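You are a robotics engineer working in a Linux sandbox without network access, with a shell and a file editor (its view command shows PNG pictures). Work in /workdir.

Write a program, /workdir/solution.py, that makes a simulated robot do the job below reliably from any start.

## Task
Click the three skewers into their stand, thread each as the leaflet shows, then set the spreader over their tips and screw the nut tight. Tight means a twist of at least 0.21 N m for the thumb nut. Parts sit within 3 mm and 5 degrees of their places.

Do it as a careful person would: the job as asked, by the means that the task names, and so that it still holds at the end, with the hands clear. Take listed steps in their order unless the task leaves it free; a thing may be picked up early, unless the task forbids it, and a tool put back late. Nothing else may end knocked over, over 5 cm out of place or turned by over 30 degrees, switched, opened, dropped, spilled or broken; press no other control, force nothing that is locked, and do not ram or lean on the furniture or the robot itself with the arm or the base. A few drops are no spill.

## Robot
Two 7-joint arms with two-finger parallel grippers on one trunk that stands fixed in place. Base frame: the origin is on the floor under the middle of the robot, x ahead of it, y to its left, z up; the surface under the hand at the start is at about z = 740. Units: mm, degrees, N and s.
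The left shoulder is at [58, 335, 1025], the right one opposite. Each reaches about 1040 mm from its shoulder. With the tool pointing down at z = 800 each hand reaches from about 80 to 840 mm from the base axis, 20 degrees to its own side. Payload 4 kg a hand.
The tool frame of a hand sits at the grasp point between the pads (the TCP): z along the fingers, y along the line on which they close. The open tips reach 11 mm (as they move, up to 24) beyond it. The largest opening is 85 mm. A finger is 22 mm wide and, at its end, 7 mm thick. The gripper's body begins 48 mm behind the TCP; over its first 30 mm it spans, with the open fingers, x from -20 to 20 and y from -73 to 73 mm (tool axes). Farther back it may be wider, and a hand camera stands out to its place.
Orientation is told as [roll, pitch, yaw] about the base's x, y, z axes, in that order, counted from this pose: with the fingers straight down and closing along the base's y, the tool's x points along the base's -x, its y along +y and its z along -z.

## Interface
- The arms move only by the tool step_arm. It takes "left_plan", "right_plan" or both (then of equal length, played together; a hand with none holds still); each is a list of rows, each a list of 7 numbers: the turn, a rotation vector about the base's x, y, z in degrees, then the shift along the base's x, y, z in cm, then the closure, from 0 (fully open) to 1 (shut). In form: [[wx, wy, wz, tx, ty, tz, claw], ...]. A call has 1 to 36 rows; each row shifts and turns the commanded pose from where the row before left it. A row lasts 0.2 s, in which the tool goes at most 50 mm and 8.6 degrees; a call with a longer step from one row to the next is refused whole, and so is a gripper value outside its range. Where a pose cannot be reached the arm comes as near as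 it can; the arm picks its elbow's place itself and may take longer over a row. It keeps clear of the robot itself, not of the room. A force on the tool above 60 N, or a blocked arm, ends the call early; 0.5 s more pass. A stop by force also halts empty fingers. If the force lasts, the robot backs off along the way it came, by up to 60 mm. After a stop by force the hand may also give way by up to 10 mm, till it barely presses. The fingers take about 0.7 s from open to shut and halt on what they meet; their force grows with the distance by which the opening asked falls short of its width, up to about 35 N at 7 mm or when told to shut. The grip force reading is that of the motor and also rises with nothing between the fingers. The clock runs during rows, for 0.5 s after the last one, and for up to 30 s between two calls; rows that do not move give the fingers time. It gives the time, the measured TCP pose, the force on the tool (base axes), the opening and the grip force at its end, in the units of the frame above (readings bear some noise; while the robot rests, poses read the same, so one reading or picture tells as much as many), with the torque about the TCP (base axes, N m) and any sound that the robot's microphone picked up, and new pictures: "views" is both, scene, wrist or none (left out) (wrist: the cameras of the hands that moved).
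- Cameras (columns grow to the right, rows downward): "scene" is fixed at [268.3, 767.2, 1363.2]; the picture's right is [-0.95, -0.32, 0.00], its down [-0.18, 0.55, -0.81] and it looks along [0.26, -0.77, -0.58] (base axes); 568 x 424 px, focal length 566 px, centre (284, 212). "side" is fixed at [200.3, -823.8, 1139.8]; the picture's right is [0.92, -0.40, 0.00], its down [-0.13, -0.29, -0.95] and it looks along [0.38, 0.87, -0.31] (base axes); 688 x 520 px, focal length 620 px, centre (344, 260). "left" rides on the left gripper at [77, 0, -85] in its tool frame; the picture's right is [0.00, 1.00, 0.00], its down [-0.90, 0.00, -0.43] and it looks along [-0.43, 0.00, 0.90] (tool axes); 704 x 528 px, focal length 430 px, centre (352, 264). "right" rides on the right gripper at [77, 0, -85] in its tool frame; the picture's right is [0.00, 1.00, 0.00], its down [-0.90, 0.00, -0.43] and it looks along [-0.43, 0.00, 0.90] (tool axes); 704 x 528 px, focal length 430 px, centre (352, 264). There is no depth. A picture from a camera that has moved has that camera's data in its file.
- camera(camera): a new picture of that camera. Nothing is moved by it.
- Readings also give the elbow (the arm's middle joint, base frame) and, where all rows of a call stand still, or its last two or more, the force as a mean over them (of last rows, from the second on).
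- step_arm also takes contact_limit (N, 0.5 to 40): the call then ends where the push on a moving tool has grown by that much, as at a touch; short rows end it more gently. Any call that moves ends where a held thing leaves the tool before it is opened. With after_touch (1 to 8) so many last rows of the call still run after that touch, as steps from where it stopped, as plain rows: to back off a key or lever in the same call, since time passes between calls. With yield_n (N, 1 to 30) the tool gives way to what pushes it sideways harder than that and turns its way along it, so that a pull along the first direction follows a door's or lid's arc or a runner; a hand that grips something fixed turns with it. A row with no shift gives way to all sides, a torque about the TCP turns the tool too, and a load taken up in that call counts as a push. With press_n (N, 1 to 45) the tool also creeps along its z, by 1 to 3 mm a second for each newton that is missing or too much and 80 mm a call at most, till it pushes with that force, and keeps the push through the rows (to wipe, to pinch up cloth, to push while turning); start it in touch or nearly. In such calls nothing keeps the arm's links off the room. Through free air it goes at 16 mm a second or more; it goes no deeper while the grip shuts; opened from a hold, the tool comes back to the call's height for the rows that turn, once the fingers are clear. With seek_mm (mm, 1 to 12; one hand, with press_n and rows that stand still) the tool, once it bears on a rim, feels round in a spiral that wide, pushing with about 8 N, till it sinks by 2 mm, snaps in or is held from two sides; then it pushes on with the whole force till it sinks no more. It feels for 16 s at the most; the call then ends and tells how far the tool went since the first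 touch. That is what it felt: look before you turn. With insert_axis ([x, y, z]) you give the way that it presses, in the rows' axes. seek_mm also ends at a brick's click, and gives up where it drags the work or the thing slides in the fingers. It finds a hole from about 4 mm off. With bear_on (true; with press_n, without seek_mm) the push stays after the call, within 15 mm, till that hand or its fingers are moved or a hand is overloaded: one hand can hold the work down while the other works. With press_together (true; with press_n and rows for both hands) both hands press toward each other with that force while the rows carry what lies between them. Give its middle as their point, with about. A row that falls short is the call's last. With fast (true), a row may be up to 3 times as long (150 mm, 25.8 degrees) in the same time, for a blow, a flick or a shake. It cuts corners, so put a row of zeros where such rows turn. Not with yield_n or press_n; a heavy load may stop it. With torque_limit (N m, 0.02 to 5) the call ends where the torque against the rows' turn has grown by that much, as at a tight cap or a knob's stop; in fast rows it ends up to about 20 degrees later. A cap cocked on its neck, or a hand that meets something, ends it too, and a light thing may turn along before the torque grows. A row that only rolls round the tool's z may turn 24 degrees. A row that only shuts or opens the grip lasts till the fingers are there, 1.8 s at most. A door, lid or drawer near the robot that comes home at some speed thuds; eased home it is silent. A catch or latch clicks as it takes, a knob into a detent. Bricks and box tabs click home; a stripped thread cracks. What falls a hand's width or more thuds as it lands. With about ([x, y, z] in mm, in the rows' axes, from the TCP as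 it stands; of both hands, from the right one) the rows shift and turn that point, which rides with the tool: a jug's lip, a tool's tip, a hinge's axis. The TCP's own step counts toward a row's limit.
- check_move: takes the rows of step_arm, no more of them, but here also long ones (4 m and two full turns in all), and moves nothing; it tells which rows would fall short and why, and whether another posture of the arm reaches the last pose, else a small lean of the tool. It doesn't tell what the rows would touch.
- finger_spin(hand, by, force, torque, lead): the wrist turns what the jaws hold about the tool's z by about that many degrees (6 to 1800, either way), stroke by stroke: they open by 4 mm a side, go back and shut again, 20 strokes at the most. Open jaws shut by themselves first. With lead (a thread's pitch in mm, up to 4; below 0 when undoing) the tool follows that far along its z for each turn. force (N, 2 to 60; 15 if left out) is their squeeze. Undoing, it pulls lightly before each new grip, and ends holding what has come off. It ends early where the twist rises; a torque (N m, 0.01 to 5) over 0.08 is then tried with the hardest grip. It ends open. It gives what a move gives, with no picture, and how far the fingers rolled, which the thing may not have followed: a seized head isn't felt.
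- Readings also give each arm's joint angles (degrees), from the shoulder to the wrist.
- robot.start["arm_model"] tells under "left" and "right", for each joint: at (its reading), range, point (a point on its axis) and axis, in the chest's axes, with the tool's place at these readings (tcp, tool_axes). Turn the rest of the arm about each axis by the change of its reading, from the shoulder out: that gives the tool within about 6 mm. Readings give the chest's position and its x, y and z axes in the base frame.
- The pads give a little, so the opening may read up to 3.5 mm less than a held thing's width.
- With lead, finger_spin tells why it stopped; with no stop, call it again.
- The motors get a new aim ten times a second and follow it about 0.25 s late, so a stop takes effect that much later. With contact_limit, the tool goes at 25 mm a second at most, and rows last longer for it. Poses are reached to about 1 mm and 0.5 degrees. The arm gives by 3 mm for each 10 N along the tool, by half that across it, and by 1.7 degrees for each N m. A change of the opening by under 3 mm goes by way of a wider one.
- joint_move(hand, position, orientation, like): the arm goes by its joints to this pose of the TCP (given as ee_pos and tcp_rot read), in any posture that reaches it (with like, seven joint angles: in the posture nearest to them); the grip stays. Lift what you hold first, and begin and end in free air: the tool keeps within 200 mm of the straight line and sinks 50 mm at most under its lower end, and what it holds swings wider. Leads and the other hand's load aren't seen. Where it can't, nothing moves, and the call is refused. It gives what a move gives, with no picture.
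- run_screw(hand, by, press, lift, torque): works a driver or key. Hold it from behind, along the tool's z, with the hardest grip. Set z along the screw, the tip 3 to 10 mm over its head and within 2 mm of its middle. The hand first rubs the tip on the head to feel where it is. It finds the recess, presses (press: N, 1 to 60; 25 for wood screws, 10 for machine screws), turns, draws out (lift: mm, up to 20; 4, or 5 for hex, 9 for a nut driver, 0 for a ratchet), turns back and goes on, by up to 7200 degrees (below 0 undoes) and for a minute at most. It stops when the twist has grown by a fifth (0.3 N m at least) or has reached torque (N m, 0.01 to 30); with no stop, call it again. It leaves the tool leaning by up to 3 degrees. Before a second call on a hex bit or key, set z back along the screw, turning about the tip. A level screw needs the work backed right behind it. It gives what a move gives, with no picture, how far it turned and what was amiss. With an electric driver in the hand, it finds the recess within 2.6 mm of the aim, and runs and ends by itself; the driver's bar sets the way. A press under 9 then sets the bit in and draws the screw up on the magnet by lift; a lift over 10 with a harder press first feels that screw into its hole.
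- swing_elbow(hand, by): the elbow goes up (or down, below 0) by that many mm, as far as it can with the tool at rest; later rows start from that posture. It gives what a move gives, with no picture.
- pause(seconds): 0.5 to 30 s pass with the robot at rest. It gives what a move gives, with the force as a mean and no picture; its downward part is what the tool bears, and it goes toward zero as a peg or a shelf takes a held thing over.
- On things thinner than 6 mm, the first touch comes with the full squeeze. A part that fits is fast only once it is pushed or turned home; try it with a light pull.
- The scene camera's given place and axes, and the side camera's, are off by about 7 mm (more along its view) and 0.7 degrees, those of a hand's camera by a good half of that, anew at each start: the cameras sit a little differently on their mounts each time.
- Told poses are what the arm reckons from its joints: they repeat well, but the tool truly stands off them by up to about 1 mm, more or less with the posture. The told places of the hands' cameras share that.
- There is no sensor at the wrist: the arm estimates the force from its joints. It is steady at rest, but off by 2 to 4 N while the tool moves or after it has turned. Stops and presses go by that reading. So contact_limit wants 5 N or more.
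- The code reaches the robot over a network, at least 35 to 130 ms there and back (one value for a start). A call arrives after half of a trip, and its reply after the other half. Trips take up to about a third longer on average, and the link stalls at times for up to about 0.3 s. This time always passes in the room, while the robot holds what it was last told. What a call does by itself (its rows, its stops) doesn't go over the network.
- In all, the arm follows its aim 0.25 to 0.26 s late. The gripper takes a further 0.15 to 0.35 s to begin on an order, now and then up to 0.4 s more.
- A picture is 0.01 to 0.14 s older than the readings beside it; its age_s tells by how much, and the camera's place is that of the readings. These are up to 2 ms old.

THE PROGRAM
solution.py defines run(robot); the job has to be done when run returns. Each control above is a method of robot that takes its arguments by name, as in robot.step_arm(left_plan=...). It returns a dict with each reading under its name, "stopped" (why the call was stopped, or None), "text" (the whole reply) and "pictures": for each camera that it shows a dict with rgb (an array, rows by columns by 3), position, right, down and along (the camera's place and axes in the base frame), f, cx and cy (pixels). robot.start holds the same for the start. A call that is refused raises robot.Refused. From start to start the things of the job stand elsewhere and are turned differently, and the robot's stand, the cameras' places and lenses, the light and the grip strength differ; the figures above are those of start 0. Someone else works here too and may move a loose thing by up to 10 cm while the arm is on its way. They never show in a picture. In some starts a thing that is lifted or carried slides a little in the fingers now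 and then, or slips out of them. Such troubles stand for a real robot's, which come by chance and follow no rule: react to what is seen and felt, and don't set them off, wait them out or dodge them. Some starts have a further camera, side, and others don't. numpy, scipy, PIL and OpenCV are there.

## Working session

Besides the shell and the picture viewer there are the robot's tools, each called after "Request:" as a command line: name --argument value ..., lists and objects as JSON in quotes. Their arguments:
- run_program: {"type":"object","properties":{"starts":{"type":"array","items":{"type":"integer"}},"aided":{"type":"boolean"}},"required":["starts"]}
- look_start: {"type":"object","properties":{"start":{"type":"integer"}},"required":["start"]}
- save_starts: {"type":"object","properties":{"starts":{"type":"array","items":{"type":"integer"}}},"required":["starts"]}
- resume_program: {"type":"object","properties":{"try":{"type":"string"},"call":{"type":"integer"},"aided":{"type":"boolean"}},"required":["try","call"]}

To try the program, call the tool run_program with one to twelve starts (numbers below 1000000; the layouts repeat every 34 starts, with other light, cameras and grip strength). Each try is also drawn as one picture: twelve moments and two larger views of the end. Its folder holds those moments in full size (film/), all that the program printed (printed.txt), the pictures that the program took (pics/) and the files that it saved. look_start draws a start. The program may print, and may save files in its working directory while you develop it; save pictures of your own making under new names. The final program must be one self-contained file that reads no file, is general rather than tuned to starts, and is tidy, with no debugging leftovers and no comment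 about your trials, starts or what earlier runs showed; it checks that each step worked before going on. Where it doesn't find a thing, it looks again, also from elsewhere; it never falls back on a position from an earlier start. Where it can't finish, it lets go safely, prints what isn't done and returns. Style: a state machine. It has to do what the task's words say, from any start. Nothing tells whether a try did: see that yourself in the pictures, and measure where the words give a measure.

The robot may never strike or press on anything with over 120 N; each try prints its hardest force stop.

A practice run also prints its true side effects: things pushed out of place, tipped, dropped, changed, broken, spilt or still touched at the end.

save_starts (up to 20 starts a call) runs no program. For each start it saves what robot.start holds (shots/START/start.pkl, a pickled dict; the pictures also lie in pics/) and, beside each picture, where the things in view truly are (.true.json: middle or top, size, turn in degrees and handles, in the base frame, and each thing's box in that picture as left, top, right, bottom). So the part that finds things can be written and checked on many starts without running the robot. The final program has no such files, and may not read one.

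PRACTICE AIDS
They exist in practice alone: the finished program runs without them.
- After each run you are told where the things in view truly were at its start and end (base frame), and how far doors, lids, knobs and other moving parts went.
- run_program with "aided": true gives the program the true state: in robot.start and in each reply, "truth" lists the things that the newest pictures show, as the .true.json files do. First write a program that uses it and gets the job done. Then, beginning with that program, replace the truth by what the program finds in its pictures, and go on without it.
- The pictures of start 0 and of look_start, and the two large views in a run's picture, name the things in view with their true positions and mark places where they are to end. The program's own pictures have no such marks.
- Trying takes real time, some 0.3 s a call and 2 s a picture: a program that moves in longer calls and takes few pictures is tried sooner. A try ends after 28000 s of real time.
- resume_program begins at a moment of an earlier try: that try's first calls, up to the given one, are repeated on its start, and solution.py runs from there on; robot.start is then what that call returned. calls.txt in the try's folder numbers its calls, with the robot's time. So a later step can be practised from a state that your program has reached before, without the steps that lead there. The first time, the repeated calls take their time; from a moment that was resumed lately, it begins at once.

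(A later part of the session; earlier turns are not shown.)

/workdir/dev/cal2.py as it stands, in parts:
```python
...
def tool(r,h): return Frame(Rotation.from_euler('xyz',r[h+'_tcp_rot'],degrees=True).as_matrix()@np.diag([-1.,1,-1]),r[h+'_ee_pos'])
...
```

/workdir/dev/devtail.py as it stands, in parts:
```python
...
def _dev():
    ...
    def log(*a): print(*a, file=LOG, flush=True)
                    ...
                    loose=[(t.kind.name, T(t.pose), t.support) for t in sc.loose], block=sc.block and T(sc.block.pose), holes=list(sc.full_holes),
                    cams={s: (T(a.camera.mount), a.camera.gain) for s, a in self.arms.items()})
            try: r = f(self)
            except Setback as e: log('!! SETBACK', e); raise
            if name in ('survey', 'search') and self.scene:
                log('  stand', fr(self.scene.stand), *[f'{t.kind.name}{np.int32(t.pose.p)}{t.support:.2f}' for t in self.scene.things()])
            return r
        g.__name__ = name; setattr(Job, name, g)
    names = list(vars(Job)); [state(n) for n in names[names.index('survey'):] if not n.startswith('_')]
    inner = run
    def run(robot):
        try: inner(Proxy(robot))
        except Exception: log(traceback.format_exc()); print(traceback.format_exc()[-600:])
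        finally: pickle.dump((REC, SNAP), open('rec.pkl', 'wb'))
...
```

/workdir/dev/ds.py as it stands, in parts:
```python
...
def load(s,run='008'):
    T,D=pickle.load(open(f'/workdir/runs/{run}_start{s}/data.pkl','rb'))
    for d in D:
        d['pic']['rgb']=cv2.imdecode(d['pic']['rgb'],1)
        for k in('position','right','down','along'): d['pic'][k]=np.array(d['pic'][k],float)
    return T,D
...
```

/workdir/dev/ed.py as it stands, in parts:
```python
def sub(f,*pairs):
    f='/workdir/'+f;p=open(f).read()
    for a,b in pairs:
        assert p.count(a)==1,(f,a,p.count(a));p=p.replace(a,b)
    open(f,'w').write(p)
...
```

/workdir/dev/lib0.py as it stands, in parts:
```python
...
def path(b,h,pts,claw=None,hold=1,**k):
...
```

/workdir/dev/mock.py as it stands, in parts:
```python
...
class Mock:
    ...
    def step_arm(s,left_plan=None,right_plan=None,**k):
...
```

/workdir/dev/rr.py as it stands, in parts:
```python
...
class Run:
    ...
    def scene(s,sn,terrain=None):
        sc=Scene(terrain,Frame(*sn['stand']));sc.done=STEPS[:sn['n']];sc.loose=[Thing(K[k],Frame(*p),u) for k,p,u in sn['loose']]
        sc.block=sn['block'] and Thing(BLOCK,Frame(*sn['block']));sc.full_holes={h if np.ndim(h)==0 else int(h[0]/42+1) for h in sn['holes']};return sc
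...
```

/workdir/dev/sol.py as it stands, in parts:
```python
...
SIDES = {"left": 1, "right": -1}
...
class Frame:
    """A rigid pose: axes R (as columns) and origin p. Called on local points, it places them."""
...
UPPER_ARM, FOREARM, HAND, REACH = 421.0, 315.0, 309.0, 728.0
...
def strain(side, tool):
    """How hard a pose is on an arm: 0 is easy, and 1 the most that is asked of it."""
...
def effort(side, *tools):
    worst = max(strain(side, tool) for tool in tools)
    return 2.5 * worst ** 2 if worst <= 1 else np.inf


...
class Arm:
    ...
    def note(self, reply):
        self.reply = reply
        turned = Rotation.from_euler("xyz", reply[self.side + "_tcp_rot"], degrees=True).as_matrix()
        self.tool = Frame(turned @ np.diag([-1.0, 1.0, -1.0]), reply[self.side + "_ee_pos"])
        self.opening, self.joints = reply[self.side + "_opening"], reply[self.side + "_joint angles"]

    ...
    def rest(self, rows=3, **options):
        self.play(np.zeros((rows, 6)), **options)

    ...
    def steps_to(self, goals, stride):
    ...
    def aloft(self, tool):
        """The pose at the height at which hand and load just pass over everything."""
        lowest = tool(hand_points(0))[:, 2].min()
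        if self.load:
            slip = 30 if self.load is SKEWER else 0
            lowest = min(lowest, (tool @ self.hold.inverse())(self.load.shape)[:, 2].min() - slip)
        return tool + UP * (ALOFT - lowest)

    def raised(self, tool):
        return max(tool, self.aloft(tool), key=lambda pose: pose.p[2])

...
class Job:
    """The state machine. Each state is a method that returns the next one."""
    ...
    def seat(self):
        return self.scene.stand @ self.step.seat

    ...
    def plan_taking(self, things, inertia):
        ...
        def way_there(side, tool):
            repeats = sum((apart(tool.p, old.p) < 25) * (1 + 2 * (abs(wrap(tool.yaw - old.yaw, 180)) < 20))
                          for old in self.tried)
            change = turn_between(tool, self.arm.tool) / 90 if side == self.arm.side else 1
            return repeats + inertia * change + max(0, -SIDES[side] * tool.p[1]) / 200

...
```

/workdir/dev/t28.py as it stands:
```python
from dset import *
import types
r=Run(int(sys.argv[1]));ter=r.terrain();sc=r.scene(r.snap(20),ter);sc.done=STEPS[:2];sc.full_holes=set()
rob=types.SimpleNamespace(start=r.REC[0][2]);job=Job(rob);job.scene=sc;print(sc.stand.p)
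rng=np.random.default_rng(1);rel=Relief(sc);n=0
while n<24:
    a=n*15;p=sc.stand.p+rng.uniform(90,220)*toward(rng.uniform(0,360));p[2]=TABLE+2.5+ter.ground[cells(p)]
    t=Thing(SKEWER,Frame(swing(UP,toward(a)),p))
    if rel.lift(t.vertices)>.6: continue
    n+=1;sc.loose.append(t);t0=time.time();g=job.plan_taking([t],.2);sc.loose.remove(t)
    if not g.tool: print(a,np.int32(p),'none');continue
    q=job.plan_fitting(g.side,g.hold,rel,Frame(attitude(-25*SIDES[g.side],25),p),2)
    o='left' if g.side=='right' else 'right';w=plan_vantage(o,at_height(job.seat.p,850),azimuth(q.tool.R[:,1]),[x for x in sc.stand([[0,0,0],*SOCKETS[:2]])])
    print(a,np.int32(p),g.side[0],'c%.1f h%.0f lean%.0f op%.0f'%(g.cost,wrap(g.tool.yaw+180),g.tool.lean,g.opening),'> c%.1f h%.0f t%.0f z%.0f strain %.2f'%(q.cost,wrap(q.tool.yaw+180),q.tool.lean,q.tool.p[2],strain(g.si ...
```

```bash
cd /workdir/dev && python - <<'E'
from ed import *
sub('src/p4.py',('''    worst = max(strain(side, tool) for tool in tools)
    return 2.5 * worst ** 2 if worst <= 1 else np.inf''','''    """The cost of these poses: their strain, and how far the wrist crosses over to the other arm's side."""
    worst = max(strain(side, tool) for tool in tools)
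    crossing = max(0, -SIDES[side] * tools[0]([0, 0, -HAND])[1])
    return 2.5 * worst ** 2 + crossing / 150 if worst <= 1 else np.inf'''))
sub('src/p6.py',(" + max(0, -SIDES[side] * tool.p[1]) / 200",""))
sub('dev/devtail.py',('''    names = list(vars(Job));''','''    carry0, done0 = Job.carry, Job.step_done
    def carry(self):
        arm = self.arm; rng = np.random.default_rng(int(1000 * abs(arm.camera.mount.p.sum())) + len(REC)); name = arm.load.name
        left = DROP.get(name, 0)
        if left > 0:
            DROP[name] = left - 1
            if rng.random() < left:
                goal = arm.aloft(Frame(arm.aim.R, arm.aim.p + rng.uniform(.15, 1) * (self.seat.p - arm.aim.p)))
                steps = arm.steps_to([arm.raised(arm.aim), goal], 38); log('  INJECTED DROP', goal.p)
                rows = [[*map(float, s), 1.0 if i < len(steps) - 2 else .3] for i, s in enumerate(steps)][:28] + [[0] * 6 + [.3]] * 3 + [[0] * 6 + [1.]] * 4
                arm.note(self.robot.step_arm(**{arm.side + '_plan': rows})); arm.aim = arm.tool; arm.rest(4)
        return carry0(self)
    def step_done(self, pose):
        r = done0(self, pose)
        return self.finish if len(self.scene.done) >= STOP else r
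    Job.carry, Job.step_done = carry, step_done
    names = list(vars(Job));'''))
E
cat > ../build.sh <<'E'
cd /workdir; cat src/p[0-9]*.py > dev/sol.py
if [ "$1" = dev ]; then (cat dev/sol.py; echo "DROP={}; STOP=20; $2"; cat dev/devtail.py) > solution.py; fi
if [ "$1" = final ]; then cp dev/sol.py solution.py; fi
E
sh ../build.sh dev "DROP={'skewer':2}; STOP=3; MOST_SETBACKS=7"; python -c "
import sys;sys.path.insert(0,'/workdir');import os;os.chdir('/tmp');import solution"; python t28.py 171 | cut -c1-110 | awk 'NR%3==0'; python mock.py 22 28
```

```text
15 [ 594 -162  748] r c7.4 h15 lean20 op31 > c3.0 h105 t70 z830 strain 0.64 obs h0 c1.3 0s
60 [ 631 -106  748] r c12.3 h60 lean10 op31 > c3.3 h105 t80 z814 strain 0.69 obs h0 c1.3 0s
105 [ 596 -120  748] r c8.8 h105 lean40 op17 > c2.3 h90 t50 z822 strain 0.56 obs h0 c1.0 0s
150 [572 176 748] r c7.3 h150 lean40 op31 > c2.3 h90 t50 z834 strain 0.54 obs h0 c1.0 0s
195 [506 116 742] l c6.4 h-165 lean40 op31 > c2.5 h0 t50 z834 strain 0.82 obs h105 c0.7 0s
240 [ 640 -142  748] r c5.7 h-120 lean40 op31 > c2.3 h90 t50 z834 strain 0.54 obs h0 c1.0 0s
285 [571 197 748] l c16.3 h-75 lean0 op17 > c4.9 h30 t90 z811 strain 0.90 obs h110 c0.6 0s
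330 [504 155 742] r c16.1 h-30 lean0 op31 > c3.5 h105 t90 z803 strain 0.70 obs h0 c1.3 1s
The skewers are threaded, the spreader is on and the nut is tight.
22 cpu 24 time 587 calls 322 worst 0.99 [630.05  50.59 740.  ] 0.11350254159705742
The skewers are threaded, the spreader is on and the nut is tight.
28 cpu 21 time 568 calls 319 worst 0.95 [543.89   1.72 740.  ] -30.624595782681354
```

```bash
cd /workdir && ls && cat build.sh && wc -l src/*.py && ls runs 2>/dev/null | tail -5; ls dev
```

```text
build.sh
dev
pics
runs
shots
solution.py
src
src_v0
src_v1
start0
view
cd /workdir; cat src/p[0-9]*.py > dev/sol.py
if [ "$1" = dev ]; then (cat dev/sol.py; echo "DROP={}; STOP=20; $2"; cat dev/devtail.py) > solution.py; fi
if [ "$1" = final ]; then cp dev/sol.py solution.py; fi
  117 src/p1.py
  228 src/p2.py
  557 src/p3.py
  188 src/p4.py
  135 src/p5.py
  369 src/p6.py
 1594 total
009_start188
009_start194
009_start198
009_start200
009_start202
ba.py
ba0.pkl
cache
cal1.py
cal2.py
cal3.py
cal_ba.pkl
col.py
devtail.py
ds.py
dset.py
e1.py
e2.py
e3.py
e4.py
e5.py
e6.py
ed.py
fin.py
geo.py
leaf.py
lib0.py
meas.py
mock.py
mont.py
p2_with_ba.py
pads.py
rr.py
sheet.py
sol.py
sol_.py
t1.py
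t10.py
t11.py
t12.py
t13.py
t14.py
t15.py
t16.py
t17.py
t18.py
t19.py
t2.py
t20.py
t21.py
t22.py
t23.py
t24.py
t25.py
t26.py
t27.py
t28.py
t3.py
t4.py
t5.py
t6.py
t7.py
t8.py
t9.py
tilted.py
truths.py
tv.py
```

```bash
cd /workdir && cat src/p1.py src/p2.py
```

```text
"""Assembles the skewer stand: three skewers, five layers of food, the spreader and the thumb nut.

Everything is found with the two hand cameras by fitting the parts' outlines to the pictures.
Units are mm, degrees and N, in the robot's base frame.
"""
import collections
import contextlib
import copy
import functools
import itertools
from dataclasses import dataclass, field

import cv2
import numpy as np
from scipy import ndimage
from scipy.spatial.transform import Rotation

TABLE = 740.0
UP = np.array([0.0, 0.0, 1.0])
SIDES = {"left": 1, "right": -1}


# ---------------------------------------------------------------- geometry

def unit(v):
    return v / (np.linalg.norm(v, axis=-1, keepdims=True) + 1e-12)


def wrap(angle, period=360.0):
    return (angle + period / 2) % period - period / 2


def azimuth(v):
    return np.degrees(np.arctan2(v[1], v[0]))


def toward(angle):
    """Level unit vectors at the given azimuths."""
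    a = np.radians(angle)
    return np.stack([np.cos(a), np.sin(a), 0 * a], -1)


def turn(rotvec):
    return Rotation.from_rotvec(rotvec, degrees=True).as_matrix()


def rotvec_of(matrix):
    return Rotation.from_matrix(matrix).as_rotvec(degrees=True)


def angle_between(a, b):
    return np.degrees(np.arctan2(np.linalg.norm(np.cross(a, b)), np.dot(a, b)))


def swing(a, b):
    """The shortest rotation that takes direction a to direction b."""
    return turn(unit(np.cross(a, b)) * angle_between(a, b))


def apart(a, b):
    """Level distance between two points."""
    return float(np.hypot(a[0] - b[0], a[1] - b[1]))


def at_height(point, z):
    return np.array([point[0], point[1], z], float)


def attitude(heading, tilt):
    """Tool axes with the fingers down, leaning by tilt toward heading, the camera on that side."""
    return turn(UP * heading) @ turn([0, -tilt, 0]) @ np.diag([1.0, -1.0, -1.0])


class Frame:
    """A rigid pose: axes R (as columns) and origin p. Called on local points, it places them."""

    def __init__(self, R, p):
        self.R, self.p = np.array(R, float), np.array(p, float)

    def __call__(self, points):
        return np.asarray(points) @ self.R.T + self.p

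    def __matmul__(self, other):
        return Frame(self.R @ other.R, self(other.p))

    def __add__(self, shift):
        return Frame(self.R, self.p + shift)

    def inverse(self):
        return Frame(self.R.T, -self.R.T @ self.p)

    @property
    def axis(self):
        return self.R[:, 2]

    @property
    def yaw(self):
        return wrap(azimuth(self.R[:, 1]) - 90)

    @property
    def lean(self):
        """Angle between the z axis and the plumb line, whichever end is up."""
        return 90 - abs(90 - angle_between(self.axis, UP))


def upright(point, yaw=0.0):
    return Frame(turn(UP * yaw), point)


def turn_between(a, b):
    return float(np.linalg.norm(rotvec_of(a.R @ b.R.T)))


def axes_about(z, y):
    """Axes with z along the one direction and y as near as can be to the other."""
    x = unit(np.cross(y, z))
    return np.column_stack([x, np.cross(z, x), z])


# ---------------------------------------------------------------- the hand's shape

def fingertip(opening):
    """How far the finger ends lie beyond the TCP; they swing forward as they close."""
    return np.sqrt(57.5 ** 2 - (opening / 2 - 5.6) ** 2) - 33.0


def finger_boxes(opening):
    """Both fingers and their links as boxes (x range, y range, z range) in the tool frame."""
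    y, z = opening / 2, fingertip(opening)
    one = [(11, y, y + 7.5, z - 37.5, z - 3), (8, y, y + 7.5, z - 3, z), (8, y + 7, y + 14, z - 40, z - 8),
           (20, y + 1, y + 16, -62, z - 38), (14, y + 14, y + 33, -62, z - 43)]
    return [((-x, x), (s * y0, s * y1), (z0, z1)) for x, y0, y1, z0, z1 in one for s in (1, -1)]


# ---------------------------------------------------------------- pictures

WOOD = np.exp([0.18, 0.0, -0.26])    # the colour to which each camera's table wood is balanced
WOOD_HUE = (WOOD[0] - 1) / (1 - WOOD[2])
LIGHT, RED, YELLOW = range(3)


@dataclass
class Camera:
    mount: Frame
    gain: np.ndarray = field(default_factory=lambda: np.ones(3))


class View:
    """A hand camera's picture as three layers: light, red (zero on wood and greys) and yellow."""

    def __init__(self, picture, camera, tool, opening):
        self.rgb = np.asarray(picture["rgb"])
        self.f, self.centre = picture["f"], np.array([picture["cx"], picture["cy"]]) - 0.5
        self.camera, self.tool, self.opening = camera, tool, opening
        self.develop()

    def develop(self):
        self.frame = self.tool @ self.camera.mount
        self.eye = self.frame.p
        r, g, b = (self.rgb * self.camera.gain).astype(np.float32).transpose(2, 0, 1)
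        red = r - g - WOOD_HUE * (g - b)
        red = np.where(self.rgb[..., 0] > 247, np.maximum(red, 0), red)
        red[self.rgb[..., 1] > 247] = 0
        self.layers = cv2.GaussianBlur(np.dstack([(r + g + b) / 3, red, g - b]).astype(np.float32), (0, 0), 0.7)
        self.free = np.ones(self.rgb.shape[:2], np.uint8)
        for box in finger_boxes(self.opening):
            self.hide(self.tool(list(itertools.product(*box))))

    def hide(self, vertices):
        """Leaves out of account what a convex body covers."""
        hull = cv2.convexHull(np.int32(self.project(vertices).clip(-5000, 5000)))
        cv2.polylines(cv2.fillConvexPoly(self.free, hull, 0), [hull], True, 0, 6)

    def depth(self, points):
        return (np.asarray(points) - self.eye) @ self.frame.axis

    def project(self, points):
        local = (np.asarray(points) - self.eye) @ self.frame.R
        return self.centre + self.f * local[..., :2] / np.maximum(local[..., 2:], 1.0)

    def sample(self, pixels, image=None):
        pixels = np.float32(np.clip(pixels, -9, 9999))
        return cv2.remap(self.layers if image is None else image, pixels[..., 0], pixels[..., 1],
                         cv2.INTER_LINEAR, borderMode=cv2.BORDER_REPLICATE)

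    def shows(self, points):
        """Which points fall inside the picture and are not hidden."""
        u, v = np.moveaxis(np.rint(self.project(points)).astype(int), -1, 0)
        rows, columns = self.free.shape
        inside = (u > 2) & (u < columns - 3) & (v > 2) & (v < rows - 3)
        return inside & (self.free[v.clip(0, rows - 1), u.clip(0, columns - 1)] > 0)

    def colours(self, points):
        """Light, and red and yellow as shares of it, at a grid of points."""
        values = self.sample(self.project(points))
        values[..., 1:] /= values[..., :1] + 20
        return values


# ---------------------------------------------------------------- fitting outlines to pictures

# How the layers change on crossing an edge inward, scaled so that a clear edge scores 1 or more.
CUES = {"dark": (-36, 0, 0), "bright": (36, 0, 0), "red": (0, 75, 0), "green": (0, -45, 0),
        "yellow": (-15, 0, 70), "any": (28, 30, 40)}


@dataclass
class Fit:
    pose: Frame
    support: float    # the share of the visible outline that lies on an edge


def trace(view, points, tangents, cue, reach):
    """Looks across an outline, reach mm to both sides, for the picture's edge.

    Seen from the camera, an outline runs anticlockwise round its inside. Gives the outward
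    normals, the edge's offsets along them, its strengths and the size of a pixel.
    """
    normals = unit(np.cross(points - view.eye, tangents))
    pixels = view.project(points)
    along = unit(view.project(points + 0.1 * tangents) - pixels)
    across = np.stack([-along[:, 1], along[:, 0]], 1)
    size = 0.1 / np.maximum(((view.project(points + 0.1 * normals) - pixels) * across).sum(1), 1e-3)
    width = np.maximum(reach / size, 1.5)[:, None]
    half = int(2 * min(width.max(), 60)) + 3
    steps = np.arange(-half, half + 1) / 2
    profile = view.sample(pixels[:, None] + steps[:, None] * across[:, None])
    profile /= profile[..., :1].mean(1, keepdims=True) + 30
    change, steps = (profile[:, :-2] - profile[:, 2:]) * CUES[cue], steps[1:-1]
    score = np.linalg.norm(change, axis=2) if cue == "any" else change.sum(2)
    peak = (score[:, 1:-1] >= score[:, :-2]) & (score[:, 1:-1] > score[:, 2:]) & (abs(steps[1:-1]) <= width)
    rated = peak * np.sqrt(score[:, 1:-1].clip(0)) * np.exp(-(steps[1:-1] / width) ** 2)
    rows, best = np.arange(len(points)), rated.argmax(1)
    before, top, after = score[rows, best], score[rows, best + 1], score[rows, best + 2]
    offset = steps[best + 1] + 0.25 * (after - before) / np.maximum(2 * top - before - after, 1e-6)
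    found = rated[rows, best] > 0
    return normals, np.where(found, offset * size, 0), np.where(found, top, 0), size


def fit(views, outline, start, freedom, reaches=(5, 4, 2.5, 1.5, 1, 0.6), axes=np.eye(3)):
    """The pose near start at which the outline lies best on the edges of all views.

    outline(eye) lists (points, tangents, cue) in the part's frame. freedom is the expected
    error of start: three shifts and three turns, along the given axes.
    """
    scaled = np.kron(np.eye(2), axes) / freedom
    pose, stiffness = start, scaled @ scaled.T
    for reach in reaches:
        found = []
        for index, view in enumerate(views):
            for points, tangents, cue in outline(pose.inverse()(view.eye)):
                points, tangents = pose(points), tangents @ pose.R.T
                seen = view.shows(points)
                if seen.any():
                    normals, *edge = trace(view, points[seen], tangents[seen], cue, reach)
                    levers = np.radians(np.cross(points[seen] - pose.p, normals))
                    found.append(np.column_stack([normals, levers, *edge, np.full(len(normals), index)]))
        if not found:
            return Fit(pose, 0.0)
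        table = np.vstack(found)
        slopes, (offset, strength, size, source) = table[:, :6], table[:, 6:].T
        gone, step = np.r_[pose.p - start.p, rotvec_of(pose.R @ start.R.T)], np.zeros(6)
        for tolerance in (1.0, 0.5, 0.3, 0.3):
            miss = (offset - slopes @ step) / np.maximum(tolerance * reach, 0.6 * size)
            weight = strength.clip(0, 1) ** 2 / (1 + miss ** 2) ** 2 / (size ** 2 + 0.05)
            normal = slopes.T @ (slopes * weight[:, None]) + stiffness
            step = np.linalg.solve(normal, slopes.T @ (weight * offset) - stiffness @ gone)
        pose = Frame(turn(step[3:]) @ pose.R, pose.p + step[:3])
    on_edge = (2 * strength - 1).clip(0, 1) * np.exp(-((offset - slopes @ step) / (0.5 + size)) ** 2)
    return Fit(pose, np.mean([on_edge[source == i].sum() / max((source == i).sum(), 12) for i in range(len(views))]))


def best_fit(views, outline, starts, freedom, reach=5.0, axes=np.eye(3)):
    """Tries several starts roughly and refines the most promising ones."""
    rough = [fit(views, outline, s, freedom, (reach, 0.6 * reach, 1.5), axes) for s in starts]
    rough.sort(key=lambda f: -f.support)
    fine = [fit(views, outline, f.pose, freedom, (2, 1.2, 0.7), axes) for f in rough[:2]]
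    return max(fine, key=lambda f: f.support)


def line(a, b, count):
    points = np.linspace(a, b, count)
    return points, np.tile(unit(points[-1] - points[0]), (count, 1))


def loop(points):
    return points, unit(np.roll(points, -1, 0) - np.roll(points, 1, 0))


def circle(centre, radius, count=24):
    return loop(np.asarray(centre) + radius * toward(np.arange(count) * 360 / count))


def join(curves, cue):
    return np.vstack([c[0] for c in curves]), np.vstack([c[1] for c in curves]), cue


def silhouette(vertices, eye, count=64):
    """The outline of a convex body as seen from eye."""
    axes = swing(UP, unit(eye - vertices.mean(0)))
    local = (vertices - eye) @ axes
    flat = 1000 * local[:, :2] / -local[:, 2:]
    order = cv2.convexHull(np.float32(flat), returnPoints=False)[:, 0]
    order = np.append(order, order[0])
    way = np.r_[0, np.cumsum(np.linalg.norm(np.diff(flat[order], axis=0), axis=1))]
    stations = np.arange(count) * way[-1] / count
    return loop(np.column_stack([np.interp(stations, way, c) for c in vertices[order].T]))


# ---------------------------------------------------------------- calibration

def pad_outline(opening):
    """The edges of the two finger pads that a hand's own camera sees, in the tool frame."""
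    y, z = opening / 2, fingertip(opening)
    dark = [((-11, y, z - 35), (-11, y, z - 7)), ((-5, y, z), (5, y, z)),
            ((9.5, y + 1.5, z - 1.7), (9.5, y + 5.5, z - 1.7))]
    bright = [((11, y + 1.4, z - 36), (11, y + 1.4, z - 6)), ((11, y + 6.5, z - 16), (11, y + 6.5, z - 36)),
              ((11, y + 6, z - 37.5), (11, y + 2, z - 37.5))]
    mirror = np.array([1, -1, 1])
    edges = [join([line(*ends, 14) for a, b in lines for ends in ((b, a), (mirror * a, mirror * b))], cue)
             for lines, cue in ((dark, "dark"), (bright, "bright"))]
    return lambda eye: edges


def calibrate(camera, views):
    """Balances a camera's colours on the table and finds its true mount from the open fingers."""
    pixels = np.vstack([cv2.blur(v.rgb, (3, 3))[::4, ::4].reshape(-1, 3) for v in views]).astype(float)
    pixels = pixels[(pixels[:, 1] > 80) & (pixels.max(1) < 245) & (pixels[:, 0] > 1.12 * pixels[:, 2])]
    camera.gain = WOOD / np.median(pixels / pixels[:, 1:2], 0)
    from_tool = [copy.copy(v) for v in views]
    for view in from_tool:
        view.tool = upright(np.zeros(3))
        view.develop()
        view.free[:] = 1
    outline = pad_outline(views[0].opening)
    starts = [upright(camera.mount.R @ shift) for shift in itertools.product((-7, 0, 7), repeat=3)]
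    rough = max((fit(from_tool, outline, s, [9, 9, 9, 0.05, 0.05, 0.05], (7, 5, 3, 2, 1, 0.5)) for s in starts),
                key=lambda f: f.support)
    best = fit(from_tool, outline, rough.pose, [9, 9, 9, 2, 2, 2], (0.8, 0.5, 0.3, 0.3))
    if best.support < 0.7:
        return False
    camera.mount = best.pose.inverse() @ camera.mount
    for view in views:
        view.develop()
    return True
```

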